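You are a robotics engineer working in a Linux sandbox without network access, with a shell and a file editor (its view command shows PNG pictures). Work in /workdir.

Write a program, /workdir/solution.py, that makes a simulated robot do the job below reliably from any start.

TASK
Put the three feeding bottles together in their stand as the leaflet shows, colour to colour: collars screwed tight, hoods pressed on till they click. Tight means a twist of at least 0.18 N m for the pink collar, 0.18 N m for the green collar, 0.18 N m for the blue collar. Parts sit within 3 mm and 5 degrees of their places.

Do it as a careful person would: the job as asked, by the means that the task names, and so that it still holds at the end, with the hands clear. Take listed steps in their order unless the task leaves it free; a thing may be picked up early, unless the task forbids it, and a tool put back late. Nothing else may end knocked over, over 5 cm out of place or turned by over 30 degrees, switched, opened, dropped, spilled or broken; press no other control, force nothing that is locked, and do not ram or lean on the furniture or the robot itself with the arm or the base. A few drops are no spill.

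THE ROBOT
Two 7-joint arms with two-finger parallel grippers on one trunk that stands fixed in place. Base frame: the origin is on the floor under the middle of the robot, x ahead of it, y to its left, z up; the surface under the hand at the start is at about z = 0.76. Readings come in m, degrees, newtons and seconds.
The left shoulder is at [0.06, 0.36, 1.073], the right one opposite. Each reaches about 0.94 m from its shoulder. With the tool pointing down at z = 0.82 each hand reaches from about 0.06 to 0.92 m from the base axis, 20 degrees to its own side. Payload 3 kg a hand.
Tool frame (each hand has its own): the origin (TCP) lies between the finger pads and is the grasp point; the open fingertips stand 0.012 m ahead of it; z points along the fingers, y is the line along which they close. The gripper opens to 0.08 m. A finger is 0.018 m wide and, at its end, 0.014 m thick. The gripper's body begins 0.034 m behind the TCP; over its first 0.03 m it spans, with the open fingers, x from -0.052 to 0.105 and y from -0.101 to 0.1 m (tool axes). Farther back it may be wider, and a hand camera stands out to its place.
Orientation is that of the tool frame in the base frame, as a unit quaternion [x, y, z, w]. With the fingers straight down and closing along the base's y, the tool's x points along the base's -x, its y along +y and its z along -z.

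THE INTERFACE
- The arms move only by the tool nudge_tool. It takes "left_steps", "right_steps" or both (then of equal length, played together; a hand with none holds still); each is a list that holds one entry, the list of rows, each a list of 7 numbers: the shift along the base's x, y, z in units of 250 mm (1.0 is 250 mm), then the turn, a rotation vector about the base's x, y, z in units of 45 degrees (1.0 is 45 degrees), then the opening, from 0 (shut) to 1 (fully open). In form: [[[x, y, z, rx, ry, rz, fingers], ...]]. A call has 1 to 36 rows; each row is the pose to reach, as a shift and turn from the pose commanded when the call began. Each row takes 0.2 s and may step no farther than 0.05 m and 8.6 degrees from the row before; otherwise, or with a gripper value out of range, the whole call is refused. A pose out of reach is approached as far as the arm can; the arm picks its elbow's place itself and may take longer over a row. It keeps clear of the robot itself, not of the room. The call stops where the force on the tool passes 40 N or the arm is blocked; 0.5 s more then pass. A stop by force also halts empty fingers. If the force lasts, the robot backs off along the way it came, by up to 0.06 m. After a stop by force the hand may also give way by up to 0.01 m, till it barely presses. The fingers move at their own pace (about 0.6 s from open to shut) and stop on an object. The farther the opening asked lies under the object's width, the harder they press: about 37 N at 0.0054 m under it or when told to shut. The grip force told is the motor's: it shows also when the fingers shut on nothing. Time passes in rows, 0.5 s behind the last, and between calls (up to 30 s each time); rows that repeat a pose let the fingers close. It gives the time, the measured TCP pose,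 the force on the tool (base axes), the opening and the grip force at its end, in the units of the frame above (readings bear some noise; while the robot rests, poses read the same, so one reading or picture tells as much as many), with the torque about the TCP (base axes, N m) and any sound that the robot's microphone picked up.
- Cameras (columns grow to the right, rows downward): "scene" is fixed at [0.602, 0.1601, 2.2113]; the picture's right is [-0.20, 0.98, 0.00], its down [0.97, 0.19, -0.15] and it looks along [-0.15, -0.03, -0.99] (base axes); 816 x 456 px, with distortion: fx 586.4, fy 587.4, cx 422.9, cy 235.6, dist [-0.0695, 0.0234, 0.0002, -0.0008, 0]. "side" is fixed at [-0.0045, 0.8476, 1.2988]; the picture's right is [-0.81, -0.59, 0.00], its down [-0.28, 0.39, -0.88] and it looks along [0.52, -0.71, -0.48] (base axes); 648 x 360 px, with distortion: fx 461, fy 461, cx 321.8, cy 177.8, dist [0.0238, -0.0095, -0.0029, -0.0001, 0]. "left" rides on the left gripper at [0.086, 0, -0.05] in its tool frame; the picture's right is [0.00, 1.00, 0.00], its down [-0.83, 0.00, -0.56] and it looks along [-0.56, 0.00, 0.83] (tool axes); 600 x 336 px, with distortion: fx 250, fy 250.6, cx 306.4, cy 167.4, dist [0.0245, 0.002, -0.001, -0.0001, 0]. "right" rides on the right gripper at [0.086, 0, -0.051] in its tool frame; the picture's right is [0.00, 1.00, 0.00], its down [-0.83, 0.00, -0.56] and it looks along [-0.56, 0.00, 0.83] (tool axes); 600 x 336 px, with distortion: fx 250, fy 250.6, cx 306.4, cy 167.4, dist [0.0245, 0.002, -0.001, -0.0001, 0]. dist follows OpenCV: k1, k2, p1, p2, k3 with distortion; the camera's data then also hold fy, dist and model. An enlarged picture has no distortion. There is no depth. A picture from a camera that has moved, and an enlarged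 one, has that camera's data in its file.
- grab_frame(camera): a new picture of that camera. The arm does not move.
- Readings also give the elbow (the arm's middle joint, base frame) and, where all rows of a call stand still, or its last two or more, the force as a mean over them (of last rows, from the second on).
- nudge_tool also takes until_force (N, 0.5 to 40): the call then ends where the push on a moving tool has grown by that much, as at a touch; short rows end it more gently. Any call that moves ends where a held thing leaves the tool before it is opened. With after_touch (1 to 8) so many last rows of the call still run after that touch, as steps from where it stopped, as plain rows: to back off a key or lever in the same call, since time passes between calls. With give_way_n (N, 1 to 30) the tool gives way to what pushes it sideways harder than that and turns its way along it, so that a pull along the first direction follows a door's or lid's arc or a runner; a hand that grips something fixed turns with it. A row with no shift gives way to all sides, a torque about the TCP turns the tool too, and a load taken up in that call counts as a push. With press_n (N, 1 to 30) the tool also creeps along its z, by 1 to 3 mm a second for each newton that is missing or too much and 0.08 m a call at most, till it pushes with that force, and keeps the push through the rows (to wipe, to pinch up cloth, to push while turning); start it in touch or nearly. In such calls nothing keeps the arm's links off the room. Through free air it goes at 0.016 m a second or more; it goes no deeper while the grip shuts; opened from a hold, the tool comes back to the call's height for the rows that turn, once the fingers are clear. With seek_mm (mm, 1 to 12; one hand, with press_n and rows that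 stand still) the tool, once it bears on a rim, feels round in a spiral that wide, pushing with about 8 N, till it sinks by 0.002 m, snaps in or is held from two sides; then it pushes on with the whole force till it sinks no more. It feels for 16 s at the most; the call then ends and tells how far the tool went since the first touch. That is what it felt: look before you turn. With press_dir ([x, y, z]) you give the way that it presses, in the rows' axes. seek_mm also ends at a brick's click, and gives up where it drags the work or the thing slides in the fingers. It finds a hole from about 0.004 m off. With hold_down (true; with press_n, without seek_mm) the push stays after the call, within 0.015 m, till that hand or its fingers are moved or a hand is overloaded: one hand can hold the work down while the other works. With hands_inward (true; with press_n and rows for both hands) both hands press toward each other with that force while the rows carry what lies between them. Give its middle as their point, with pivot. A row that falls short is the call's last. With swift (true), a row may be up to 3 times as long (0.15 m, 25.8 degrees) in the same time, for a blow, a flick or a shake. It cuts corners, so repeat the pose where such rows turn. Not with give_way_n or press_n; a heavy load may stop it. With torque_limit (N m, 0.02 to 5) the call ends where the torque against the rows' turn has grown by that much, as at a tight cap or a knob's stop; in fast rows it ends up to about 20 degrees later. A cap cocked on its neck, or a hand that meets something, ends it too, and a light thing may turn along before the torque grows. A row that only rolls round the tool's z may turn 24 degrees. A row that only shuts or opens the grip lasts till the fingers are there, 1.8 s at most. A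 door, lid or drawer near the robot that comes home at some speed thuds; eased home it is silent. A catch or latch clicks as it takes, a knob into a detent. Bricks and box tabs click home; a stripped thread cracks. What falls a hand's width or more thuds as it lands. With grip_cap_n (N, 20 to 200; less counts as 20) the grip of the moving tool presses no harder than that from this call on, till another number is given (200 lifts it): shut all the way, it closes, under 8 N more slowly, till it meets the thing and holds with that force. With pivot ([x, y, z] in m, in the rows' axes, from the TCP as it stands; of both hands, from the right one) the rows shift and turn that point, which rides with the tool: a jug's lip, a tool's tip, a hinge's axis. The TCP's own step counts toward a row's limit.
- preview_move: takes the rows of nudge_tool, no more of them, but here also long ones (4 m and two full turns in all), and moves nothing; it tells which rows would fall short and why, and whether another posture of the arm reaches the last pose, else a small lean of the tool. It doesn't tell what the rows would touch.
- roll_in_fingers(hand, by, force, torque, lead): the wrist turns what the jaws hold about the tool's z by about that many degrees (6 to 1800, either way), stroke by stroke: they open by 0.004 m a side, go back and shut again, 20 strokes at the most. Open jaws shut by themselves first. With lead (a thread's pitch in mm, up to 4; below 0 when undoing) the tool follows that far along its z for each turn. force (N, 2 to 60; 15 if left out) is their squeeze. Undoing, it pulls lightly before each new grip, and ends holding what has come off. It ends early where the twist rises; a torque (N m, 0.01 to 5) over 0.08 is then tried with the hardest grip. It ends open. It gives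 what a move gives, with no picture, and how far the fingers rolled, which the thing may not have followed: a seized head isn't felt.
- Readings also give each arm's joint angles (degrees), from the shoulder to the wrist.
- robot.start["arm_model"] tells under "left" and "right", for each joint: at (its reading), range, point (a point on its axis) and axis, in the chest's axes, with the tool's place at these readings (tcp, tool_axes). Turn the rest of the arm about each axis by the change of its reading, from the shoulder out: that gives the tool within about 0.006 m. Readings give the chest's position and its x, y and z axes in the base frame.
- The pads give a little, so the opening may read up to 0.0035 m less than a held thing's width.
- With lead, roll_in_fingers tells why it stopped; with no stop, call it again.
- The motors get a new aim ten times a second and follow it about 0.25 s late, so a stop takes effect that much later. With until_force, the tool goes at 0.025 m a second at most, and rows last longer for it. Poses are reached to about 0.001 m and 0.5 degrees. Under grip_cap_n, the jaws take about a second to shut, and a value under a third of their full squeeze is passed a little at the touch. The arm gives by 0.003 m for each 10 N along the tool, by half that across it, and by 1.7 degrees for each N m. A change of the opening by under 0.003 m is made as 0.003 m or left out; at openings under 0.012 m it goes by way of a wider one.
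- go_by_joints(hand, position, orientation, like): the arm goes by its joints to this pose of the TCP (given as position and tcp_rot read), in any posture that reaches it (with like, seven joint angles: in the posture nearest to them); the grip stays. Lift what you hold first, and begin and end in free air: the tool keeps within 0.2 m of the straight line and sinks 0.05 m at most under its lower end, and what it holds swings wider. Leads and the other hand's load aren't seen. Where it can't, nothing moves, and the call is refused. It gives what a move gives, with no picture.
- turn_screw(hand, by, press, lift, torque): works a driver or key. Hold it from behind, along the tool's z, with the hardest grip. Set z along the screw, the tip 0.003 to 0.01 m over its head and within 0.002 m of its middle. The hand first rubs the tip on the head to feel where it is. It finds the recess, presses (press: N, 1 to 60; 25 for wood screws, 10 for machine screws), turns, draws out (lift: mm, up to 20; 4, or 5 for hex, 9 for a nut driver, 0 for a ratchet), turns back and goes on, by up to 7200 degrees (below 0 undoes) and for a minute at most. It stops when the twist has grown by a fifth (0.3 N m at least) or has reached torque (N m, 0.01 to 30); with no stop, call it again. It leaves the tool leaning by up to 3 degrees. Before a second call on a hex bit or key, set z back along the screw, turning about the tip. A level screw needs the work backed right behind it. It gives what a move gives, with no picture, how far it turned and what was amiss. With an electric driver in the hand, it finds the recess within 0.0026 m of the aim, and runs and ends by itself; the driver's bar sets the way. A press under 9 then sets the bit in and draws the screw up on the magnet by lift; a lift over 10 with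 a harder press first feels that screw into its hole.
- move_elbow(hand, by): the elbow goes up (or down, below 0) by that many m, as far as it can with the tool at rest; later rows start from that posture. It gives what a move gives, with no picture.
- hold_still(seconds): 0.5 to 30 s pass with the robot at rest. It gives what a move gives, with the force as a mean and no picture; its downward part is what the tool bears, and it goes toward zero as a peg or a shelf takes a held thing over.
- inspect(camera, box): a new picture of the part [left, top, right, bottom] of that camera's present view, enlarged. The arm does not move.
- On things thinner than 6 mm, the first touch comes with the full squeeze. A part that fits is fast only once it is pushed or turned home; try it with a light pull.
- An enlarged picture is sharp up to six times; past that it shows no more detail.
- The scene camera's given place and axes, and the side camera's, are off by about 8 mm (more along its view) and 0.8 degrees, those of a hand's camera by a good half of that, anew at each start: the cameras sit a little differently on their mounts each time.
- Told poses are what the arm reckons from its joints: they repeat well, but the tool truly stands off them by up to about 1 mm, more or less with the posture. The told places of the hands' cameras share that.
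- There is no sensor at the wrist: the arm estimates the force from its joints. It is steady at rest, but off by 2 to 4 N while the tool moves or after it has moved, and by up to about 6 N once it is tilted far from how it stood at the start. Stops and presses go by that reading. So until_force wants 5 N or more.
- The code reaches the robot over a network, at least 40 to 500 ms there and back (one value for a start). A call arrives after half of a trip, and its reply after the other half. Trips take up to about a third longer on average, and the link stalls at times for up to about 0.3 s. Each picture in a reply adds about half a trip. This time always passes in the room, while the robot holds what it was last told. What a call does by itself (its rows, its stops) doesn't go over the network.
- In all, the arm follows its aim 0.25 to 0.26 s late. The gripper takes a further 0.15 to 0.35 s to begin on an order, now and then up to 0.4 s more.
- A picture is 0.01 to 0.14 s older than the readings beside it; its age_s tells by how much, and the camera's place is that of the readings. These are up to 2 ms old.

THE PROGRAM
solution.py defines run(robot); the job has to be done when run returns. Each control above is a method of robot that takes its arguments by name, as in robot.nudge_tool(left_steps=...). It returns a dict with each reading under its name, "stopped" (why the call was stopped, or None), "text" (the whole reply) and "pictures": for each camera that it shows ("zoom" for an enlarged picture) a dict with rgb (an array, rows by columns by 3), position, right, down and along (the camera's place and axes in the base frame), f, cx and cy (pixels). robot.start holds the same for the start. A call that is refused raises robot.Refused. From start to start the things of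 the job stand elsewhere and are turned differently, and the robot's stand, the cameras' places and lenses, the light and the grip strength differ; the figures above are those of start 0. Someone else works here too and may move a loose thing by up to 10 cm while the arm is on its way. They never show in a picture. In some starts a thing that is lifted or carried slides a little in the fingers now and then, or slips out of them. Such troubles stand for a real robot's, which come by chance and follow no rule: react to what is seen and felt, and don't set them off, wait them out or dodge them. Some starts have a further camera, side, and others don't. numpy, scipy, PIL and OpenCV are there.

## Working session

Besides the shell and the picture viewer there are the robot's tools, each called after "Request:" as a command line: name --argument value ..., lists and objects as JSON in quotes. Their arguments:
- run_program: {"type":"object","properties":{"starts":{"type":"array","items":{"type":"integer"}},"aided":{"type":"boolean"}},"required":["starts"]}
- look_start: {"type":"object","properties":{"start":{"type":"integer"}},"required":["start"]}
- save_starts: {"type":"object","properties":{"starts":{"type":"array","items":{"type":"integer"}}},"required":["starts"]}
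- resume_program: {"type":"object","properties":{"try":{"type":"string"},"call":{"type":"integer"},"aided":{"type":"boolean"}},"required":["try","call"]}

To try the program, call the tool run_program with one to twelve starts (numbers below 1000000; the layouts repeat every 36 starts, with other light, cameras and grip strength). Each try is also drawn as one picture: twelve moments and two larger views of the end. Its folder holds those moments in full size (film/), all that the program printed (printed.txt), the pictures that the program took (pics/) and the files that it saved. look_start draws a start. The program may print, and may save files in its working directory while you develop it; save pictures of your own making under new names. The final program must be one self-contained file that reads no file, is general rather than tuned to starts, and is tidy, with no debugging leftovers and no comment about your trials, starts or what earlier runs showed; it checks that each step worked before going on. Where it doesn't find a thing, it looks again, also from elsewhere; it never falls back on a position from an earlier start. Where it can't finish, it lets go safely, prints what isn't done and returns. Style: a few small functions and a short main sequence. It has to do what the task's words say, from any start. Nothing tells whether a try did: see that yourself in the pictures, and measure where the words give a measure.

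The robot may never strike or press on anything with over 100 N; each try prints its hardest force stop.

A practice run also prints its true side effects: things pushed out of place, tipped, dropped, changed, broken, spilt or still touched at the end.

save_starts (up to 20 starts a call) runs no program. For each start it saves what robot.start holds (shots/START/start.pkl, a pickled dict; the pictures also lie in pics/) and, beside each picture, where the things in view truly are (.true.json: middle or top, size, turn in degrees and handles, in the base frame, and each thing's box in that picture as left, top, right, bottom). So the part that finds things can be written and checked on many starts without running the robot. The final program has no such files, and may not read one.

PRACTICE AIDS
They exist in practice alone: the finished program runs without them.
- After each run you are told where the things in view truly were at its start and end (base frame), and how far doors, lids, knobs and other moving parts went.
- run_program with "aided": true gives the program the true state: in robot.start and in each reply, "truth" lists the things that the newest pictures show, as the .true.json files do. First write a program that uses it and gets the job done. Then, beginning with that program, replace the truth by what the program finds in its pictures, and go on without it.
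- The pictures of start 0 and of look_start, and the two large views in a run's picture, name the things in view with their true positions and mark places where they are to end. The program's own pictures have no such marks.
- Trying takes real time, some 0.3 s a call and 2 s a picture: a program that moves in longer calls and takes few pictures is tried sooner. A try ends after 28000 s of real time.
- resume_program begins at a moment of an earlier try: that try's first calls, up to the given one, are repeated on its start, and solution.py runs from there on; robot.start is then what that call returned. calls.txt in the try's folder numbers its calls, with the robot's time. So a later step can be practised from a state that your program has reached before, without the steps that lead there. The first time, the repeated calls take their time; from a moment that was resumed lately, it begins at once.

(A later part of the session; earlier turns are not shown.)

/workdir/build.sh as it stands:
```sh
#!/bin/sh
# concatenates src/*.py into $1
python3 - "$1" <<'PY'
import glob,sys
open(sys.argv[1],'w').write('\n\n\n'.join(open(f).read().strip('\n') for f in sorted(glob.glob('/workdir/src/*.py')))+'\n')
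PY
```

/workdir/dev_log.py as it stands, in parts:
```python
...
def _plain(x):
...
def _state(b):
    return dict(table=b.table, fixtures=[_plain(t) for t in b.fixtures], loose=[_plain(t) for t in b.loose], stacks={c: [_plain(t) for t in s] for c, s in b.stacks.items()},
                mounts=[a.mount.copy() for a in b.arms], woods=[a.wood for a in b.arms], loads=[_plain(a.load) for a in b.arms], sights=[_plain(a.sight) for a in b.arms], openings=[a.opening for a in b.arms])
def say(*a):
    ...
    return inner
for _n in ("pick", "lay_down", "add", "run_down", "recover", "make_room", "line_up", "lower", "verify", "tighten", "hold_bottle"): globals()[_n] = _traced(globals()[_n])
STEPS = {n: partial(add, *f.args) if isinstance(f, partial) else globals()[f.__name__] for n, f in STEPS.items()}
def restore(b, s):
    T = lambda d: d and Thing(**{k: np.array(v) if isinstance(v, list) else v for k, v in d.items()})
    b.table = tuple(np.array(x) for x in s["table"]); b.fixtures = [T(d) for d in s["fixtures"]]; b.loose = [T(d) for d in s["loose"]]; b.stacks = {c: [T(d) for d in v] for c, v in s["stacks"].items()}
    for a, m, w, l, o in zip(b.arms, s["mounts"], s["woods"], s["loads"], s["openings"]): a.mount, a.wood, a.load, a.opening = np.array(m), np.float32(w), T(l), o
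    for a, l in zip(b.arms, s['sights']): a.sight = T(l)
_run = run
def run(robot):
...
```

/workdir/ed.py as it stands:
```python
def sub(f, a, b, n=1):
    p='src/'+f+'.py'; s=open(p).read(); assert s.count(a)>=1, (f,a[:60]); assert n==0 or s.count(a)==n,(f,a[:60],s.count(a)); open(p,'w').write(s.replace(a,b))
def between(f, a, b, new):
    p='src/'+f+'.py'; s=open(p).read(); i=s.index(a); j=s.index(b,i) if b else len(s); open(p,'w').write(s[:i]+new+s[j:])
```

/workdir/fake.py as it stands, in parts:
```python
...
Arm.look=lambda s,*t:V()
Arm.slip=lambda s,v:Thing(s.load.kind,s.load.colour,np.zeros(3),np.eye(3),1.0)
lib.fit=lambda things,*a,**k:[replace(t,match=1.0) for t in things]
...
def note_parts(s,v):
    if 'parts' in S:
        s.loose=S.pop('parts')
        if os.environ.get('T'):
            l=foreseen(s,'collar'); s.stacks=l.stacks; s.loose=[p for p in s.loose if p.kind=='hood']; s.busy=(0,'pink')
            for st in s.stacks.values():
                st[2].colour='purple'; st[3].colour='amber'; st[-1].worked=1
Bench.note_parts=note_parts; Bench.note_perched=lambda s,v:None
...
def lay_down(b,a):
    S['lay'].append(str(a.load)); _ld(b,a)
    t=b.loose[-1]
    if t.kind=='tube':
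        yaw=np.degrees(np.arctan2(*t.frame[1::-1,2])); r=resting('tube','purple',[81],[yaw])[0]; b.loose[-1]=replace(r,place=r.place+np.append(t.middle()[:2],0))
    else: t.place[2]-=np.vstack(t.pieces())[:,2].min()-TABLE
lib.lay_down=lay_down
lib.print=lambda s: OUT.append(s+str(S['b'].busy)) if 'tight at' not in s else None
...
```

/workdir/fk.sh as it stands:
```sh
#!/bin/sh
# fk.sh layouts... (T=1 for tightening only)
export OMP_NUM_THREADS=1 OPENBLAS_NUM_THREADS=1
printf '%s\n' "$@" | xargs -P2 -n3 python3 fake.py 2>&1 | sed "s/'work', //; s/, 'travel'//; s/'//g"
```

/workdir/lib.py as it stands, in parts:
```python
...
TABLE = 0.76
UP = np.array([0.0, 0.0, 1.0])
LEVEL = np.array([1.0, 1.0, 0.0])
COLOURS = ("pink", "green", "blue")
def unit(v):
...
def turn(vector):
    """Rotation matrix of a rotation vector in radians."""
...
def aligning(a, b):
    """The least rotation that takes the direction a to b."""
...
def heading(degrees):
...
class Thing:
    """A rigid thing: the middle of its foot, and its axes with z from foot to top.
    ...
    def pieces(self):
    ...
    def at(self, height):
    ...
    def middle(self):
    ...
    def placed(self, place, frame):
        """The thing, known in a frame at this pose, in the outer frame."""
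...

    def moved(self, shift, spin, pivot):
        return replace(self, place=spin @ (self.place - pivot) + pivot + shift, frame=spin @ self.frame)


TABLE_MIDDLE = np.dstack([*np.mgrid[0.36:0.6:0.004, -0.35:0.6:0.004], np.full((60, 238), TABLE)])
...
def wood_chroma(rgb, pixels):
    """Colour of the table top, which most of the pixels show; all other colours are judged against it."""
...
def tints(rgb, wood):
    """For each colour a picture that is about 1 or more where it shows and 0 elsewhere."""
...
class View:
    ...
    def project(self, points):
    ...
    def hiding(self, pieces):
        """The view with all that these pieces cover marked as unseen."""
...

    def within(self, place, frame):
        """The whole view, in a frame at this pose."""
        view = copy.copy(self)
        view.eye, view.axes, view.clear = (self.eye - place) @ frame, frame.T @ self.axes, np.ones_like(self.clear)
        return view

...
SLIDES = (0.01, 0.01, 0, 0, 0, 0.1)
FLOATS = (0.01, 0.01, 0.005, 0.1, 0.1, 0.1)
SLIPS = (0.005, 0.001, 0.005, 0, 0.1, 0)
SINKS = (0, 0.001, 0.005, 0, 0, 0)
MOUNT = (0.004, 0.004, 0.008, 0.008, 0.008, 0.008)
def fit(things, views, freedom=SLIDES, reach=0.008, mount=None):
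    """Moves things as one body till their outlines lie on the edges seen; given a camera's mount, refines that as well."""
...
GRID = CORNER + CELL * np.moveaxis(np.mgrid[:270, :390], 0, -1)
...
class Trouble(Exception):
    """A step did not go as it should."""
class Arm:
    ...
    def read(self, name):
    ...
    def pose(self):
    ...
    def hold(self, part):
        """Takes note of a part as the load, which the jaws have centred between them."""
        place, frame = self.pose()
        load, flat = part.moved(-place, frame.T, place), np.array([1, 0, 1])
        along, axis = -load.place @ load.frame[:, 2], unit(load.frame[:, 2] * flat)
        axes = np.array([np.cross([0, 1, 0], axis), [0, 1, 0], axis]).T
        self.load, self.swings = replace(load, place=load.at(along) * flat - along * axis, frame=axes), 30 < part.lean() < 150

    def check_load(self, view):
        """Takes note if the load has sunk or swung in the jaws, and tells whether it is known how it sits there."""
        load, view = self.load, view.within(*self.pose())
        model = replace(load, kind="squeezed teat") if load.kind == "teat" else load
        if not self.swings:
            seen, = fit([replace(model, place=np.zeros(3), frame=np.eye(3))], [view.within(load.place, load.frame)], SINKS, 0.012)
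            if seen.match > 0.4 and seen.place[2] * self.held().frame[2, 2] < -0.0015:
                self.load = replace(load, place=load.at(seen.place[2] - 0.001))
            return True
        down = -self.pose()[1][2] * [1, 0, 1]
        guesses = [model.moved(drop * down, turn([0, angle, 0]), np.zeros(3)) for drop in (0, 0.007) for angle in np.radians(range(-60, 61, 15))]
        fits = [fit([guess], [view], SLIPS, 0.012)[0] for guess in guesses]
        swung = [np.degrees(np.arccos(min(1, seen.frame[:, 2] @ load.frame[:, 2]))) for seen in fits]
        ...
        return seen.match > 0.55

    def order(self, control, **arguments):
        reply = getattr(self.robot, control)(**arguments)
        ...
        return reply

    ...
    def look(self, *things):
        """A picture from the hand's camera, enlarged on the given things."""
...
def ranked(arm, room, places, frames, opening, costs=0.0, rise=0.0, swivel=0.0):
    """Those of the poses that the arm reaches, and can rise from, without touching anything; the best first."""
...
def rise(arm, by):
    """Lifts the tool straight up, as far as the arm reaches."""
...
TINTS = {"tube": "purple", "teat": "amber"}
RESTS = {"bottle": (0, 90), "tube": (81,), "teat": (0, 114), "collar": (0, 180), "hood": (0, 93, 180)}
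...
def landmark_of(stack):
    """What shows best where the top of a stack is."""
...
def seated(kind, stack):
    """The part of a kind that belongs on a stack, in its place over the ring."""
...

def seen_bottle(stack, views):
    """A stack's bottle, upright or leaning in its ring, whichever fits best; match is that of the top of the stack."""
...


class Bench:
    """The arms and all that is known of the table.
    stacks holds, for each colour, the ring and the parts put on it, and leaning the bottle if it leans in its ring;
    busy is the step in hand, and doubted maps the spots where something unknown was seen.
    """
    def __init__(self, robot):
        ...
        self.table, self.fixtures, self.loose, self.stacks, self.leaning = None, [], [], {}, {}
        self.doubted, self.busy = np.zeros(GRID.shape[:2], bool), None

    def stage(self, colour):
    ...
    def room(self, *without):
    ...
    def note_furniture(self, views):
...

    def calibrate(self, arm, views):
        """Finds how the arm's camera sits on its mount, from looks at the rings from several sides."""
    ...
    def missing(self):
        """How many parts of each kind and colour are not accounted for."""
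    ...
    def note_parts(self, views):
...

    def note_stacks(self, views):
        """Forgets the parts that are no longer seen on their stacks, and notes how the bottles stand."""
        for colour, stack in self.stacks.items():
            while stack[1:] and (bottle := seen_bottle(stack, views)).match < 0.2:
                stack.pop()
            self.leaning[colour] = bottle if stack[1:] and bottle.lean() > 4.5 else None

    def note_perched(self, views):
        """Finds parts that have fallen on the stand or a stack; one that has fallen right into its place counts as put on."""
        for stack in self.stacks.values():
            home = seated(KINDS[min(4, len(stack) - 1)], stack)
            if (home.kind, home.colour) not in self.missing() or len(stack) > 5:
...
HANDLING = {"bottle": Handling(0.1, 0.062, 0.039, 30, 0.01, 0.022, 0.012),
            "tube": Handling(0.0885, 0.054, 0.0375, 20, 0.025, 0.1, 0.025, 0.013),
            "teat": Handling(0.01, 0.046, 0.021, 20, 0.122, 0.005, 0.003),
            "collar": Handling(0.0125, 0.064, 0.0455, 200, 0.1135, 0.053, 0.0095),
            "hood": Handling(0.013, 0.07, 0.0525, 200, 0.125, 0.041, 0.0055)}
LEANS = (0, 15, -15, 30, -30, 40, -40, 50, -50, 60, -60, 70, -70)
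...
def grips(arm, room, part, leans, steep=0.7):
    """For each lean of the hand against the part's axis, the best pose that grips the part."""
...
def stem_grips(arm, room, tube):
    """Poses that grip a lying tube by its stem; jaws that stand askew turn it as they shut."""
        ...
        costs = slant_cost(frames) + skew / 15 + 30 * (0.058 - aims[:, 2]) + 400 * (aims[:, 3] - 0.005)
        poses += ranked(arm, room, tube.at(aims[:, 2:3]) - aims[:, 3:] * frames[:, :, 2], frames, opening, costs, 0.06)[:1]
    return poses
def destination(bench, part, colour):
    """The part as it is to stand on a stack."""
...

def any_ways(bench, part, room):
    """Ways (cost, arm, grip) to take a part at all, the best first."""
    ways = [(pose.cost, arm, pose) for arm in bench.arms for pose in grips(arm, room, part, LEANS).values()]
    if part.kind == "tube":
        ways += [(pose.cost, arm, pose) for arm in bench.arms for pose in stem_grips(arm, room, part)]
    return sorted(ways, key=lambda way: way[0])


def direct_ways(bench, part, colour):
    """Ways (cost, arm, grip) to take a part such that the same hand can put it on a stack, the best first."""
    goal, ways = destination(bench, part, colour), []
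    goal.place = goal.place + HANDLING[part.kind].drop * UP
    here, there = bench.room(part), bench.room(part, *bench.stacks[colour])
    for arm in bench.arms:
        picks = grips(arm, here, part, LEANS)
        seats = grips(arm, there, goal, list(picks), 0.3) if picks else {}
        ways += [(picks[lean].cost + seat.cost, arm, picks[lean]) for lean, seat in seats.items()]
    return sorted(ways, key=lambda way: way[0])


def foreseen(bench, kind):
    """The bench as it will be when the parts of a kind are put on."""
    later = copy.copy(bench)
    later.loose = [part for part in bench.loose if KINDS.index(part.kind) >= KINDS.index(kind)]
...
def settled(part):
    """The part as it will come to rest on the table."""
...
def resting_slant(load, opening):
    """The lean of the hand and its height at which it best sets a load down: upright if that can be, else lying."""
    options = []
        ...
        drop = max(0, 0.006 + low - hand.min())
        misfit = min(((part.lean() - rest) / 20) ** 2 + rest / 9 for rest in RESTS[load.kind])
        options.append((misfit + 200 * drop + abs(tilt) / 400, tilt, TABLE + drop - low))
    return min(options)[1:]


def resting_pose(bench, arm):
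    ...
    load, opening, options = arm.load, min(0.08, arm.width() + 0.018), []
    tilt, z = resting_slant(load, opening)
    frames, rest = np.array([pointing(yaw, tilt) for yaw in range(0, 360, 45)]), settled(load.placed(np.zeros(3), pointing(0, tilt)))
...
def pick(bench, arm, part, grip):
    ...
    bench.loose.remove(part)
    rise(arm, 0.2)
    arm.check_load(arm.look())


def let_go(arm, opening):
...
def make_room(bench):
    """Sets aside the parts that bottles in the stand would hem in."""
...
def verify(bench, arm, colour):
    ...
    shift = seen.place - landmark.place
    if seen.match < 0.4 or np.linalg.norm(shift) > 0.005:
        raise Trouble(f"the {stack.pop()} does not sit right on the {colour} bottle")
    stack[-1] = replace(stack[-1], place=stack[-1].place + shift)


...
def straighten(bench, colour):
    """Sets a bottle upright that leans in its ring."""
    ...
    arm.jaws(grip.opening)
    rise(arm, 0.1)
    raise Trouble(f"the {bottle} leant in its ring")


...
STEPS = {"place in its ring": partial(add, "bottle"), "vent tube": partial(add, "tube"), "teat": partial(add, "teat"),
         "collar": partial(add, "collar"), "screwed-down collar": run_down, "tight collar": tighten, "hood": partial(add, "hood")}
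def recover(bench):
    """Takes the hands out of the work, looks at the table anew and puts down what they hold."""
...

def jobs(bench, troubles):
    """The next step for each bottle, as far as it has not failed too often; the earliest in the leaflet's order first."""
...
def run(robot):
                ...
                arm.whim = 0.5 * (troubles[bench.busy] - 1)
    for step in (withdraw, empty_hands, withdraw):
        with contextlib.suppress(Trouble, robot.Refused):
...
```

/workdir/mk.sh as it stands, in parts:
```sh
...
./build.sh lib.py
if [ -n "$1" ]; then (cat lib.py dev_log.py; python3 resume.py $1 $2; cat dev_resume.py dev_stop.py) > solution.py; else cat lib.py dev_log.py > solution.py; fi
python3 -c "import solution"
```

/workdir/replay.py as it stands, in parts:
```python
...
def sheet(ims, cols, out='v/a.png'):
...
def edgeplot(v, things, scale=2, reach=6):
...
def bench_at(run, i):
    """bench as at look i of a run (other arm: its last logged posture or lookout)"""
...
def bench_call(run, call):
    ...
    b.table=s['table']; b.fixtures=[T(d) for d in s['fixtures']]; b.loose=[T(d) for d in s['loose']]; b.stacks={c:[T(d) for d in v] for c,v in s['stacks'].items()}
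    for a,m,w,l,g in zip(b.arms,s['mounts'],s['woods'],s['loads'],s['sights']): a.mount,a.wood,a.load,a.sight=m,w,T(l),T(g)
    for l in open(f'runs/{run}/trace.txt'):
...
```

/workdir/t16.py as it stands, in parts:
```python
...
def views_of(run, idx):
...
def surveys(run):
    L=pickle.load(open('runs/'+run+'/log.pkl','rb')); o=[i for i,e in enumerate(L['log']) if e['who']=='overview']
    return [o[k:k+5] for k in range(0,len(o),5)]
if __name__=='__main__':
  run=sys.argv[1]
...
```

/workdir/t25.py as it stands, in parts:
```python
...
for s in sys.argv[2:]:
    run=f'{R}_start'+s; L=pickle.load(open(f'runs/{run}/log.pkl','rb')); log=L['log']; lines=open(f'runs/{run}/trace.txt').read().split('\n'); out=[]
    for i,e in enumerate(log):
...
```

```bash
cd /workdir && python3 - <<'E'
from ed import *
sub('j_skills','''    if seen.match < 0.4 or np.linalg.norm(shift) > 0.005:
        raise Trouble(f"the {stack.pop()} does not sit right on the {colour} bottle")
''','''    if seen.match < 0.4 or np.linalg.norm(shift) > 0.005:
        doubtful = stack.pop() if stack[-1].kind in TINTS else stack[-1]
        raise Trouble(f"the {doubtful} does not sit right over the {stack[0]}")
''')
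sub('j_skills','''    rise(arm, 0.1)
    raise Trouble(f"the {bottle} leant in its ring")
''','''    rise(arm, 0.1)
''')
sub('j_skills','''    rise(arm, 0.2)
    arm.check_load(arm.look())
''','''    rise(arm, 0.2)
    if arm.swings:
        arm.check_load(arm.look())
''')
between('h_bench','def seen_bottle(','class Bench','''def seen_top(stack, views):
    """The landmark of a stack, upright or leaning in its ring, whichever fits best."""
    landmark, pivot = landmark_of(stack), stack[0].at(0.021)
    landmark = replace(landmark, place=np.append(pivot[:2], landmark.place[2]))
    best, = fit([landmark], views)
    for lean in (7, 14, 21) if best.match < 0.55 else ():
        for yaw in np.linspace(0, 360, lean, endpoint=False):
            seen, = fit([landmark.moved(0, turn(np.radians(lean) * heading(yaw)), pivot)], views)
            best = seen if seen.match > max(0.5, best.match + 0.1 * (best.lean() < 1)) else best
    return best


''')
between('h_bench','    def note_stacks(','    def note_perched(','''    def note_stacks(self, views):
        """Forgets the parts that are no longer seen on their stacks, and notes the bottles that lean."""
        self.leaning = {}
        for colour, stack in self.stacks.items():
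            while stack[1:] and (top := seen_top(stack, views)).match < 0.2:
                stack.pop()
            pivot = stack[0].at(0.021)
            if stack[1:] and np.linalg.norm((top.middle() - pivot) * LEVEL) > 0.007:
                self.leaning[colour] = seated("bottle", stack).moved(0, aligning(UP, unit(top.middle() - pivot)), pivot)

''')
sub('h_bench','''        self.doubted, self.busy = np.zeros(GRID.shape[:2], bool), None
''','''        self.doubted, self.busy, self.troubles = np.zeros(GRID.shape[:2], bool), None, Counter()

    def turn_to(self, job):
        """Takes up a job, with the more freedom in the choice of poses the more often it has failed."""
        self.busy = job
        for arm in self.arms:
            arm.whim = 0.5 * max(0, self.troubles[job] - 1)
''')
sub('h_bench','busy is the step in hand, and doubted','busy is the job in hand, troubles counts the failures of each, and doubted')
between('m_main','def jobs(','    for step in (withdraw','''def next_job(bench):
    """Stage and colour of the earliest step that is left and has not failed too often."""
    jobs = zip(map(bench.stage, COLOURS), COLOURS)
    return min((job for job in jobs if job[0] < len(STEPS) and bench.troubles[job] < 6), default=None)


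def work(bench):
    """Does the leaflet's steps in their order, each for all three bottles, going by what is seen to be done."""
    if not bench.busy and bench.troubles[None] < 4:
        make_room(bench)
    while job := next_job(bench):
        bench.turn_to(job)
        list(STEPS.values())[job[0]](bench, job[1])


def run(robot):
    bench = Bench(robot)
    for _ in range(30):
        try:
            recover(bench)
            if leaning := [colour for colour in bench.leaning if bench.troubles[colour] < 3]:
                bench.troubles[leaning[0]] += 1
                straighten(bench, leaning[0])
            elif next_job(bench):
                work(bench)
            else:
                break
        except (Trouble, robot.Refused) as trouble:
            print(f"Trouble: {trouble}.")
            bench.troubles[bench.busy] += 1
            bench.turn_to(bench.busy)
''')
sub('f_arm','''        place, frame = self.pose()
        load, flat = part.moved(-place, frame.T, place), np.array([1, 0, 1])
''','''        load, flat = part.within(*self.pose()), np.array([1, 0, 1])
''')
sub('b_shapes','''    def moved(self''','''    def within(self, place, frame):
        """The thing in a frame at this pose."""
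        return self.moved(-place, frame.T, place)

    def moved(self''')
sub('i_plan','''        poses += ranked(arm, room, tube.at''','''        poses += ranked(arm, room, tube.at''')
between('i_plan','def any_ways(','def foreseen(','''def any_ways(bench, part, room):
    """Ways (cost, arm, grip) to take a part at all, such that it can be set upright if it should be; the best first."""
    ways = [(pose.cost, arm, pose) for arm in bench.arms for pose in grips(arm, room, part, LEANS).values()]
    if part.kind == "tube":
        ways += [(pose.cost, arm, pose) for arm in bench.arms for pose in stem_grips(arm, room, part)]
    elif part.lean() > 30:
        ways = [(cost + resting_slant(part.within(pose.place, pose.frame), pose.opening)[0] / 2, arm, pose) for cost, arm, pose in ways]
    return sorted(ways, key=lambda way: way[0])


def direct_ways(bench, part, colour):
    """Ways (cost, arm, grip) to take a part such that the same hand can put it on a stack, the best first."""
    goal, ways = destination(bench, part, colour), []
    goal.place = goal.place + HANDLING[part.kind].drop * UP
    here, there = bench.room(part), bench.room(part, *bench.stacks[colour])
    for arm in bench.arms if part.kind == "tube" or part.lean() < 30 else ():
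        picks = grips(arm, here, part, LEANS)
        seats = grips(arm, there, goal, list(picks), 0.3) if picks else {}
        ways += [(picks[lean].cost + seat.cost, arm, picks[lean]) for lean, seat in seats.items()]
    return sorted(ways, key=lambda way: way[0])


''')
sub('i_plan','''"""The lean of the hand and its height at which it best sets a load down: upright if that can be, else lying."""''','''"""Cost, lean and height of the hand as it best sets a load down: upright if that can be, else lying."""''')
sub('i_plan','''** 2 + rest / 9 for rest''','''** 2 + (rest - RESTS[load.kind][0]) / 9 for rest''')
sub('i_plan','return min(options)[1:]\n','return min(options)\n')
sub('i_plan','tilt, z = resting_slant','_, tilt, z = resting_slant')
s=open('fake.py').read()
s=s.replace("Arm.slip=lambda s,v:Thing(s.load.kind,s.load.colour,np.zeros(3),np.eye(3),1.0)","Arm.check_load=lambda s,v:True")
i=s.index("    t=b.loose[-1]\n"); j=s.index("lib.lay_down=lay_down"); s=s[:i]+s[j:]
s=s.replace("later=","later=").replace("            for st in s.stacks.values():\n                st[2].colour='purple'; st[3].colour='amber'; st[-1].worked=1","            for st in s.stacks.values(): st[-1].worked=1")
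s=s.replace("        if os.environ.get('T'):\n","        if os.environ.get('L'):\n            for k,p in enumerate(s.loose):\n                if p.kind in os.environ['L'] and (p.colour in ('pink','amber')): s.loose[k]=settled(p.moved(0,turn(1.57*heading(S['n']*47+k*90)),p.middle()))\n        if os.environ.get('T'):\n")
open('fake.py','w').write(s)
s=open('dev_log.py').read()
s=s.replace(" sights=[_plain(a.sight) for a in b.arms],"," swings=[a.swings for a in b.arms],").replace("    for a, l in zip(b.arms, s['sights']): a.sight = T(l)\n","    for a, l in zip(b.arms, s.get('swings', (0, 0))): a.swings = l\n").replace('"hold_bottle")','"hold_bottle", "straighten", "snap")')
open('dev_log.py','w').write(s)
s=open('replay.py').read()
s=s.replace("for a,m,w,l,g in zip(b.arms,s['mounts'],s['woods'],s['loads'],s['sights']): a.mount,a.wood,a.load,a.sight=m,w,T(l),T(g)","for a,m,w,l,g in zip(b.arms,s['mounts'],s['woods'],s['loads'],s.get('swings',(0,0))): a.mount,a.wood,a.load,a.swings=m,w,T(l),g")
open('replay.py','w').write(s)
E
./build.sh lib.py && timeout 560 ./fk.sh 20 25 30 35 1 2
```

```text
20 sim 782 real 65 [] 
    short [add, rise] 12 mm x1
35 sim 790 real 71 []
25 sim 821 real 73 [tube]
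1 sim 836 real 82 [tube, tube]
2 sim 812 real 74 [tube]
30 sim 888 real 91 [teat, tube, tube]
```

```bash
cd /workdir && cat > t26.py <<'E'
# replay all surveys of runs with the present code
from t16 import *
def groups(L):
    out=[]
    for i,e in enumerate(L):
        if e['who']=='overview':
            if out and (out[-1][-1]==i-1 or len(out)==1 and len(out[0])==5 and all(x['who']=='calibrate' for x in L[5:i])) and len(out[-1])<9 and not (len(out[-1])==5 and abs(e['pose'][0][0]-.52)<.01): out[-1].append(i)
            else: out.append([i])
    return [g for g in out if len(g)>=5]
def brief(p): return '%s%s(%d,%d,%d)%d°%.2f'%(p.colour[0]*(p.colour in COLOURS),p.kind[:2],*(p.middle()*1000-[0,0,760]),p.lean(),p.match)
def replay_survey(run,idx,first=False):
    V=views_of(run,idx); b=bench_at(run,idx[0] if not first else 11); t0=time.time()
    before=[len(s)-1 for s in b.stacks.values()]; b.note_furniture(V[:5]); tops=[]
    for st in b.stacks.values():
        if st[1:]: t=seen_top(st,V[:5]); tops.append('%.2f/%.0f'%(t.match,1000*np.linalg.norm((t.middle()-st[0].place)[:2])))
        else: tops.append('abs%.2f'%seen_top(st+[seated('bottle',st)],V).match)
    b.note_stacks(V[:5]); b.note_parts(V)
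    if b.missing(): b.note_perched(V)
    odd=[brief(p) for p in b.loose if p.match<.6 or p.kind!='tube' and p.lean()>20 or np.vstack(p.pieces())[:,2].min()>TABLE+.005]
    print(run[-2:],idx[0],len(idx),before,[len(s)-1 for s in b.stacks.values()],*tops,{c:round(t.lean()) for c,t in b.leaning.items()} or '',*odd,list(b.missing()) or '','%.0fs'%(time.time()-t0),flush=True)
    return b,V
if __name__=='__main__':
  for a in sys.argv[1:]:
    s,_,ks=a.partition(':'); run=os.environ.get('R','029')+'_start'+s; G=groups(pickle.load(open(f'runs/{run}/log.pkl','rb'))['log'])
    for k in eval(ks+',') if ks else range(len(G)):
        if k<len(G): replay_survey(run,G[k],k==0)
E
export OMP_NUM_THREADS=1 OPENBLAS_NUM_THREADS=1; (timeout 570 python3 t26.py 36:0,2,4 37:0,1,2,3,4 38:0,2,4,6 39:0,1,2,4 40:0,1,2,3,5 > /tmp/a.txt 2>&1 &  timeout 570 python3 t26.py 42:0,1,2,3 43:0,1,3,5,8 44:1,2 45:0,1,2,3,4,6 47:1,3,5,7 > /tmp/b.txt 2>&1; wait); cat /tmp/a.txt /tmp/b.txt | sed "s/'//g"
```

```text
36 0 5 [0, 0, 0] [0, 0, 0] abs0.26 abs0.27 abs0.34   4s
36 112 5 [4, 4, 4] [4, 4, 4] 0.90/1 0.99/2 0.97/2   1s
36 128 5 [5, 4, 4] [5, 4, 4] 0.72/1 0.98/2 0.98/3   1s
37 0 5 [0, 0, 0] [0, 0, 0] abs0.26 abs0.29 abs0.37   5s
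37 88 9 [4, 4, 4] [4, 4, 4] 0.89/1 0.72/46 0.72/0 {green: 20}  2s
37 97 9 [4, 1, 4] [4, 1, 4] 0.84/1 0.27/9 0.74/0 {green: 11} gco(528,198,126)3°0.80 [(tube, purple), (teat, amber)] 6s
37 106 9 [4, 1, 4] [4, 1, 4] 0.86/1 0.26/9 0.76/0 {green: 11} gco(528,198,126)2°0.78 [(tube, purple), (teat, amber)] 6s
37 115 9 [4, 1, 4] [4, 1, 4] 0.87/1 0.26/9 0.72/0 {green: 11} gco(528,198,126)3°0.80 [(tube, purple), (teat, amber)] 6s
38 0 5 [0, 0, 0] [0, 0, 0] abs0.27 abs0.29 abs0.35   5s
38 20 5 [0, 0, 0] [0, 0, 0] abs0.29 abs0.29 abs0.35   6s
38 33 5 [0, 0, 0] [0, 0, 0] abs0.28 abs0.28 abs0.35   5s
38 51 5 [1, 0, 0] [1, 0, 0] 0.54/2 abs0.30 abs0.36   6s
39 0 5 [0, 0, 0] [0, 0, 0] abs0.23 abs0.26 abs0.40  tu(694,587,18)80°0.59  5s
39 18 5 [1, 0, 0] [1, 0, 0] 0.56/2 abs0.26 abs0.38  tu(694,587,17)79°0.57  4s
39 37 5 [1, 1, 1] [1, 1, 1] 0.55/1 0.52/1 0.56/3  tu(693,587,19)82°0.55  7s
39 51 5 [1, 1, 1] [1, 1, 1] 0.55/1 0.53/1 0.55/3  tu(694,587,17)79°0.57  7s
40 0 5 [0, 0, 0] [0, 0, 0] abs0.24 abs0.25 abs0.35   4s
40 49 5 [1, 1, 2] [1, 1, 2] 0.66/2 0.35/1 0.94/2  tu(436,143,122)72°0.97  6s
40 56 5 [1, 1, 2] [1, 1, 2] 0.66/2 0.33/1 0.91/2  tu(436,143,123)72°0.95  6s
40 63 5 [1, 1, 2] [1, 1, 2] 0.68/2 0.35/1 0.94/2  tu(436,143,123)72°0.97  6s
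40 77 5 [1, 1, 2] [1, 1, 2] 0.66/3 0.35/1 0.99/1  tu(436,143,122)72°0.96  6s
42 0 5 [0, 0, 0] [0, 0, 0] abs0.28 abs0.30 abs0.39   5s
42 40 5 [2, 1, 1] [2, 1, 1] 0.98/0 0.54/1 0.57/4   5s
42 70 5 [3, 2, 2] [3, 2, 2] 0.83/1 0.97/0 0.98/1   2s
42 82 5 [3, 3, 2] [3, 3, 2] 0.83/1 0.83/2 0.98/1   2s
43 0 5 [0, 0, 0] [0, 0, 0] abs0.25 abs0.37 abs0.34   5s
43 16 5 [0, 0, 0] [0, 0, 0] abs0.25 abs0.37 abs0.33   5s
43 44 5 [1, 1, 0] [1, 1, 0] 0.57/0 0.60/4 abs0.30   4s
43 64 5 [1, 1, 0] [1, 1, 0] 0.58/0 0.60/4 abs0.30   4s
43 145 9 [4, 4, 1] [4, 4, 1] 0.63/1 0.69/1 0.31/8 {pink: 9} [(tube, purple), (teat, amber)] 7s
44 14 5 [0, 0, 0] [0, 0, 0] abs0.28 abs0.28 abs0.29   5s
44 75 5 [2, 2, 2] [2, 2, 2] 0.98/2 0.98/1 0.98/1   2s
45 0 5 [0, 0, 0] [0, 0, 0] abs0.26 abs0.32 abs0.41  bbo(378,258,57)0°0.59  5s
45 28 5 [0, 1, 1] [0, 1, 1] abs0.24 0.57/2 0.62/4   4s
45 38 5 [0, 1, 1] [0, 1, 1] abs0.23 0.56/1 0.63/4   4s
45 49 5 [0, 1, 1] [0, 1, 1] abs0.24 0.56/1 0.61/4  pbo(480,686,22)99°0.99  4s
45 60 9 [0, 1, 1] [1, 1, 1] abs0.35 0.67/4 0.63/4   10s
45 83 5 [0, 1, 1] [0, 1, 1] abs0.24 0.70/4 0.63/3   5s
47 28 5 [0, 1, 1] [0, 1, 1] abs0.21 0.63/3 0.59/3   6s
47 64 5 [1, 2, 2] [1, 2, 2] 0.55/1 0.96/1 0.99/2   3s
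47 76 5 [1, 2, 2] [1, 2, 2] 0.53/1 0.96/1 0.99/2   3s
47 86 5 [1, 2, 2] [1, 2, 2] 0.55/1 0.95/2 0.99/2   3s
```

```bash
cd /workdir && python3 - <<'E'
from ed import *
sub('h_bench','''    landmark = replace(landmark, place=np.append(pivot[:2], landmark.place[2]))
''','''    landmark, views = replace(landmark, place=np.append(pivot[:2], landmark.place[2])), [view.hiding(stack[0].pieces()) for view in views]
''')
E
./build.sh lib.py; export OMP_NUM_THREADS=1 OPENBLAS_NUM_THREADS=1; (timeout 570 python3 t26.py 36:0,2,4 37:0,1,2 38:0,6 39:0,2 40:1 > /tmp/a.txt 2>&1 &  timeout 570 python3 t26.py 42:1,2,3 43:0,3,8 45:1,3,4,6 47:1,3 > /tmp/b.txt 2>&1; wait); cat /tmp/a.txt /tmp/b.txt | sed "s/'//g"
```

```text
36 0 5 [0, 0, 0] [0, 0, 0] abs0.00 abs0.00 abs0.02   5s
36 112 5 [4, 4, 4] [4, 4, 4] 0.90/1 0.99/2 0.97/3   1s
36 128 5 [5, 4, 4] [5, 4, 4] 0.83/1 0.97/2 0.98/3   1s
37 0 5 [0, 0, 0] [0, 0, 0] abs0.00 abs0.00 abs0.00   4s
37 88 9 [4, 4, 4] [4, 4, 4] 0.93/1 0.71/47 0.70/0 {green: 21}  2s
37 97 9 [4, 1, 4] [4, 0, 4] 0.86/1 0.17/16 0.69/1  gbo(541,193,88)21°0.66 [(tube, purple), (teat, amber), (collar, green)] 8s
38 0 5 [0, 0, 0] [0, 0, 0] abs0.03 abs0.00 abs0.08   5s
38 51 5 [1, 0, 0] [1, 0, 0] 0.85/2 abs0.00 abs0.08   4s
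39 0 5 [0, 0, 0] [0, 0, 0] abs0.00 abs0.00 abs0.00  tu(694,587,18)80°0.59  5s
39 37 5 [1, 1, 1] [1, 1, 1] 0.93/1 0.92/1 0.98/1  tu(693,587,19)82°0.55  3s
40 49 5 [1, 1, 2] [1, 1, 2] 0.96/1 0.54/1 0.93/1  tu(436,143,122)72°0.97  4s
42 40 5 [2, 1, 1] [2, 1, 1] 0.99/1 0.95/1 0.93/1   2s
42 70 5 [3, 2, 2] [3, 2, 2] 0.89/1 0.88/1 0.97/1   2s
42 82 5 [3, 3, 2] [3, 3, 2] 0.88/1 0.85/2 0.99/1   2s
43 0 5 [0, 0, 0] [0, 0, 0] abs0.00 abs0.00 abs0.03   5s
43 44 5 [1, 1, 0] [1, 1, 0] 0.97/0 0.94/1 abs0.02   3s
43 145 9 [4, 4, 1] [4, 4, 0] 0.58/2 0.60/1 0.00/0  [(bottle, pink), (tube, purple), (teat, amber)] 9s
45 28 5 [0, 1, 1] [0, 1, 1] abs0.00 0.97/2 0.91/2   3s
45 49 5 [0, 1, 1] [0, 1, 1] abs0.00 0.96/1 0.96/2  pbo(480,686,22)99°0.99  3s
45 60 9 [0, 1, 1] [1, 1, 1] abs0.47 0.96/1 0.93/1   6s
45 83 5 [0, 1, 1] [0, 1, 1] abs0.00 0.98/1 0.93/1   3s
47 28 5 [0, 1, 1] [0, 1, 1] abs0.00 0.88/1 0.98/1   3s
47 64 5 [1, 2, 2] [1, 2, 2] 0.95/1 0.89/2 1.00/2   2s
```

```bash
cd /workdir && sed -i 's/seen_top(stack, views)).match < 0.2/seen_top(stack, views)).match < 0.3/' src/h_bench.py && ./build.sh lib.py && cat > t27.py <<'E'
# check_load (swings) replay: cumulative over an episode; and pick fits joint vs close
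from t16 import *
import lib
R=os.environ.get('R','029')
last={}
_fit=lib.fit
for s in sys.argv[2:]:
    run=f'{R}_start'+s; log=pickle.load(open(f'runs/{run}/log.pkl','rb'))['log']; out=[]; b=bench_at(run,12)
    for i,e in enumerate(log):
        if sys.argv[1]=='pick' and e['who']=='pick':
            part=Thing(**e['things'][0]); w,c=views_of(run,[i-1,i]); lies=30<part.lean()<150
            j,=fit([part],[w,c],FLOATS if lies else SLIDES); k,=fit([j],[c],reach=.005); d=np.linalg.norm(k.middle()-j.middle())*1000
            if d>1.2 or k.match<.55: out.append('%d%s %.2f %.2f d%.1f'%(i,part.kind[:2],j.match,k.match,d))
        if sys.argv[1]=='load' and e['who']=='hold':
            load=Thing(**e['load'])
            if load.placed(*e['pose']).lean()<30: continue
            idx=[i]
            while idx[-1]+1<len(log) and log[idx[-1]+1]['load'] and log[idx[-1]+1]['who'] in('confirm','line_up','lay_down'): idx.append(idx[-1]+1)
            a=b.arms[e['side']=='right']; a.load,a.swings=load,True; t=f"{i}{load.kind[:2]}w{e['width']*1000:.0f}"
            for v in views_of(run,idx[1:]):
                a.pose=lambda v=v:v.e['pose']; ms=[]
                lib.fit=lambda *x,**k:(ms.append(_fit(*x,**k)),ms[-1])[1]
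                old=a.load; ok=a.check_load(v); lib.fit=_fit
                t+=' %d'%min(9,10*max(m[0].match for m in ms))+('' if old is a.load else '[%.0f° %.0f]'%(np.degrees(np.arccos(old.frame[:,2]@a.load.frame[:,2])),1000*np.linalg.norm(old.at(.1)-a.load.at(.1))))
            out.append(t)
    print(s,' | '.join(out),flush=True)
E
export OMP_NUM_THREADS=1 OPENBLAS_NUM_THREADS=1; (timeout 570 python3 t27.py load 36 37 38 39 40 41 42 43 44 45 46 47 > /tmp/a.txt 2>&1 &  timeout 570 python3 t27.py pick 36 37 38 39 40 41 42 43 44 45 46 47 > /tmp/b.txt 2>&1; wait); cat /tmp/a.txt /tmp/b.txt | cut -c1-420
```

```text
36 31tuw38 9 9 | 37tuw7 8 7 | 43tuw37 9 9 | 49tuw7 7 7[6° 7] | 63tuw37 9 9
37 31tuw38 8[4° 2] 8 | 37tuw7 9[2° 4] 9 | 43tuw37 9[3° 2] 9[9° 3] | 49tuw38 8[4° 1] 9
38 105tuw37 8 8 | 111tuw37 8[2° 2] 9 | 117tuw11 | 125tuw7 9[3° 6] 9 | 131tuw38 9 9
39 79tuw7 8 8[5° 7] | 85tuw37 9 9
40 31tuw37 9 9 | 37tuw7 8 8[6° 3] | 43tuw37 5 5 6[39° 14] 5[5° 2]
41 185tuw7 8[0° 2] 8[1° 2] | 215tuw37 5 5
42 31tuw37 9 9 9 | 38tuw7 8 | 47tuw37 9 8 | 53tuw7 8 7[4° 4] | 59tuw37 8 9
43 77tuw37 9 9 | 83tuw37 9 9 | 89tuw37 8 8[2° 1]
44 39tuw7 8[5° 8] 8 | 45tuw37 9 9 | 51tuw7 8[11° 12] 9 | 57tuw37 9 9 9 | 64tuw7 7 7 | 70tuw37 9 9
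45 56bow53 5[9° 28] 5 | 102tuw31
46 31tuw38 8 8 9 | 38tuw38 9[2° 3] 9 | 44tuw37 8[2° 4] 9
47 40tuw37 9 9 9 | 47tuw37 9 9 | 53tuw7 7 8
36 134ho 0.37 0.00 d0.0
37 165ho 0.27 0.00 d0.0
38 
39 36tu 0.15 0.14 d0.5 | 43tu 0.15 0.13 d0.1 | 50tu 0.15 0.14 d0.3 | 57tu 0.29 0.31 d1.9 | 64tu 0.27 0.30 d1.9 | 71tu 0.14 0.14 d0.7 | 90tu 0.14 0.15 d0.2 | 97tu 0.26 0.30 d3.5 | 104tu 0.15 0.14 d0.4 | 111tu 0.15 0.14 d0.3 | 125tu 0.16 0.14 d0.2
40 55tu 0.15 0.14 d0.1 | 62tu 0.14 0.13 d0.2 | 69tu 0.15 0.14 d0.6 | 76tu 0.24 0.26 d0.7 | 83tu 0.14 0.14 d1.5 | 90tu 0.30 0.46 d5.2 | 97tu 0.15 0.14 d0.3 | 104tu 0.24 0.25 d0.9 | 111tu 0.22 0.22 d0.7 | 118tu 0.33 0.51 d1.6 | 125tu 0.40 0.50 d2.2
41 28bo 0.47 0.51 d0.0
42 145ho 0.53 0.45 d0.9 | 175ho 0.53 0.52 d0.2
43 
44 144ho 0.59 0.52 d0.2 | 156ho 0.59 0.53 d0.3
45 12bo 0.57 0.54 d0.1 | 70bo 0.30 0.25 d2.0
46 114ho 0.70 0.54 d0.2
47 12bo 0.59 0.54 d0.1
```

```bash
cd /workdir && python3 t20.py 3 37:43 37:44 37:45 40:44 40:45 40:46
```

```text
(no output)
```

View /workdir/v/a.png

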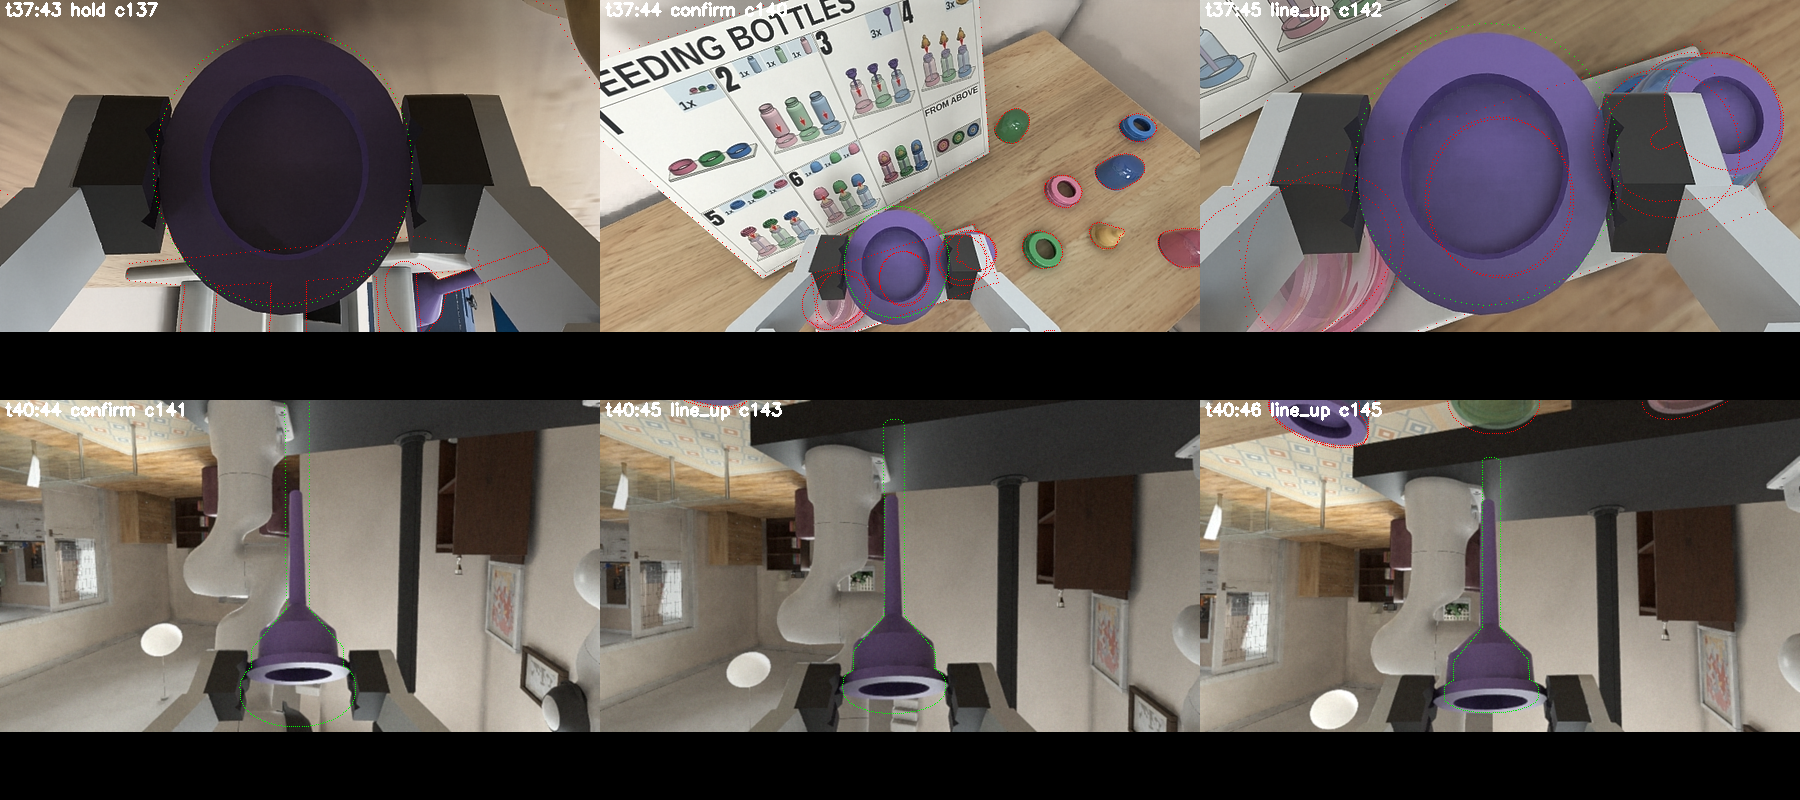

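```bash
cd /workdir && cat > t28.py <<'E'
from t16 import *
run='029_start40'; log=pickle.load(open(f'runs/{run}/log.pkl','rb'))['log']; load=Thing(**log[43]['load']); v,=views_of(run,[44]); u=v.within(*v.e['pose'])
print(load.place,load.frame[:,2]); F=[]
for a in range(-90,91,15):
    f,=fit([load.moved(0,turn([0,np.radians(a),0]),np.zeros(3))],[u],SLIPS,.012); F.append(f)
    print(a,round(f.match,2),np.degrees(Rotation.from_matrix(f.frame@load.frame.T).as_rotvec()[1]).round(),(f.at(.1005)*1000).round(1),end=' | ')
f=max(F,key=lambda f:f.match)
sheet([edgeplot(u,[f],2,3)[100:,300:900],np.repeat(cv2.resize(np.uint8(np.clip(u.tints['purple']*200,0,255)),None,fx=2,fy=2)[100:,300:900,None],3,2)],2)
E
python3 t28.py
```

```text
[0.08686752 0.         0.05324513] [-0.86799171 -0.         -0.49657868]
-90 0.2 -87.0 [-3.   0.1 11.2] | -75 0.31 -62.0 [-4.  -1.1 13.5] | -60 0.56 -44.0 [-6.8 -1.2 15.2] | -45 0.54 -38.0 [-5.8 -0.8 12.4] | -30 0.53 -38.0 [-5.7 -0.9 12.3] | -15 0.51 -16.0 [-11.8  -0.8  17.7] | 0 0.35 -3.0 [-10.    0.1  15.7] | 15 0.35 8.0 [-11.9   0.3  18.7] | 30 0.19 11.0 [-13.2   1.8  -5.7] | 45 0.21 19.0 [-12.1  -1.7  -6.6] | 60 0.09 50.0 [-4.3 -0.7 -9.9] | 75 0.33 66.0 [ -6.3  -0.  -10.3] | 90 0.32 83.0 [-6.4  0.2 -9.5] | 
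```

View /workdir/v/a.png

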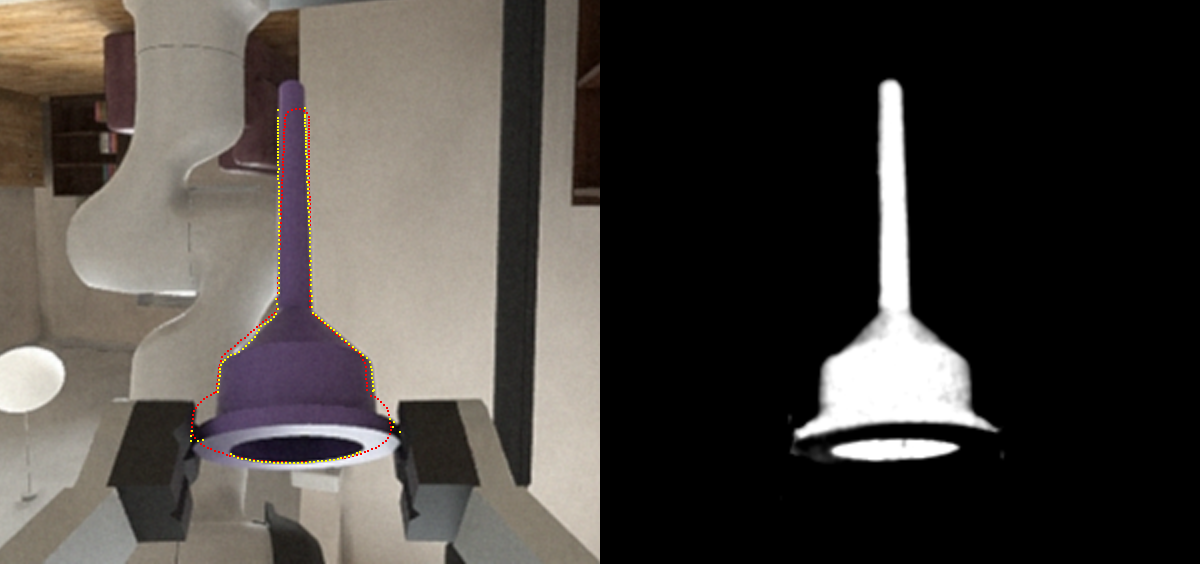

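```bash
cd /workdir && python3 - <<'E'
from ed import *
between('f_arm','        down = -self.pose()','    def order(','''        best, = fit([model], [view], SHIFTS, 0.012)
        down, needed = -self.pose()[1][2] * [1, 0, 1], best.match + 0.12
        for drop, angle in itertools.product((0, 0.007), np.radians(range(-60, 61, 15))) if best.match < 0.8 else ():
            seen, = fit([model.moved(drop * down, turn([0, angle, 0]), np.zeros(3))], [view], SWINGS, 0.012)
            best = seen if seen.match > max(needed, best.match) else best
        if best.match > 0.5 and np.linalg.norm(best.place - load.place) > 0.003:
            self.load = replace(best, kind=load.kind, place=best.place * [1, 0, 1])
        return best.match > 0.65

''')
sub('c_view','SLIPS = (0.005, 0.001, 0.005, 0, 0.1, 0)\n','SWINGS = (0.005, 0.001, 0.005, 0, 0.1, 0)\nSHIFTS = (0.005, 0.001, 0.005, 0, 0, 0)\n')
E
./build.sh lib.py; export OMP_NUM_THREADS=1 OPENBLAS_NUM_THREADS=1; timeout 570 python3 t27.py load 36 37 38 39 40 41 42 43 44 45 46 47 | cut -c1-300; python3 - <<'E'
from t16 import *
for s in (38,36,41):
    run=f'029_start{s}'; V=views_of(run,[0,1,2,3,4])
    print(s,[(v.e['side'][0],np.round(v.wood,3).tolist(),np.round(wood_chroma(v.im,v.project(TABLE_MIDDLE)),3).tolist()) for v in V])
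E
```

```text
36 31tuw38 9 9 | 37tuw7 8 7 | 43tuw37 9 9 | 49tuw7 7[0° 4] 7[6° 3] | 63tuw37 9 9
37 31tuw38 8 8 | 37tuw7 9 8[0° 6] | 43tuw37 9 9 | 49tuw38 8 8
38 105tuw37 9 8 | 111tuw37 8 9[0° 3] | 117tuw11 | 125tuw7 9[0° 6] 9 | 131tuw38 8 8
39 79tuw7 8[nan° 4] 8 | 85tuw37 9 9
40 31tuw37 9 9 | 37tuw7 8 8[6° 3] | 43tuw37 5[43° 14] 5 5 5
41 185tuw7 8[0° 1] 8[0° 0] | 215tuw37 5 5
42 31tuw37 9 9 9 | 38tuw7 8[0° 6] | 47tuw37 9 8 | 53tuw7 8 7 | 59tuw37 8 9
43 77tuw37 9 9 | 83tuw37 9 9 | 89tuw37 8 8
44 39tuw7 8 7 | 45tuw37 9 9 | 51tuw7 8[11° 12] 8 | 57tuw37 9 9 9 | 64tuw7 7 7 | 70tuw37 9 9
45 56bow53 5[9° 28] 5 | 102tuw31
46 31tuw38 8 8 8 | 38tuw38 9[0° 4] 9 | 44tuw37 8[0° 4] 9
47 40tuw37 8 9 9 | 47tuw37 9 9 | 53tuw7 7 8
38 [('l', [0.16699999570846558, -0.2669999897480011], [0.16699999570846558, -0.2680000066757202]), ('l', [0.16699999570846558, -0.2669999897480011], [0.17100000381469727, -0.27300000190734863]), ('r', [0.11699999868869781, -0.25600001215934753], [0.06700000166893005, -0.31700000166893005]), ('r', [0.11699999868869781, -0.25600001215934753], [0.20200000703334808, -0.29499998688697815]), ('r', [0.11699999868869781, -0.25600001215934753], [0.19699999690055847, -0.2930000126361847])]
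36 [('l', [0.22699999809265137, -0.3050000071525574], [0.22699999809265137, -0.3050000071525574]), ('l', [0.22699999809265137, -0.3050000071525574], [0.22699999809265137, -0.30799999833106995]), ('r', [0.23600000143051147, -0.2980000078678131], [0.23499999940395355, -0.29600000381469727]), ('r', [0.23600000143051147, -0.2980000078678131], [0.2329999953508377, -0.3009999990463257]), ('r', [0.23600000143051147, -0.2980000078678131], [0.22599999606609344, -0.2930000126361847])]
41 [('l', [0.17499999701976776, -0.2759999930858612], [0.17800000309944153, -0.28200000524520874]), ('l', [0.17499999701976776, -0.2759999930858612], [0.17599999904632568, -0.27799999713897705]), ('r', [0.12999999523162842, -0.22699999809265137], [0.12999999523162842, -0.22699999809265137]), ('r', [0.12999999523162842, -0.22699999809265137], [0.14000000059604645, -0.2460000067949295]), ('r', [0.12999999523162842, -0.22699999809265137], [0.12999999523162842, -0.23100000619888306])]/workdir/t27.py:24: RuntimeWarning: invalid value encountered in arccos
  t+=' %d'%min(9,10*max(m[0].match for m in ms))+('' if old is a.load else '[%.0f° %.0f]'%(np.degrees(np.arccos(old.frame[:,2]@a.load.frame[:,2])),1000*np.linalg.norm(old.at(.1)-a.load.at(.1))))
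```

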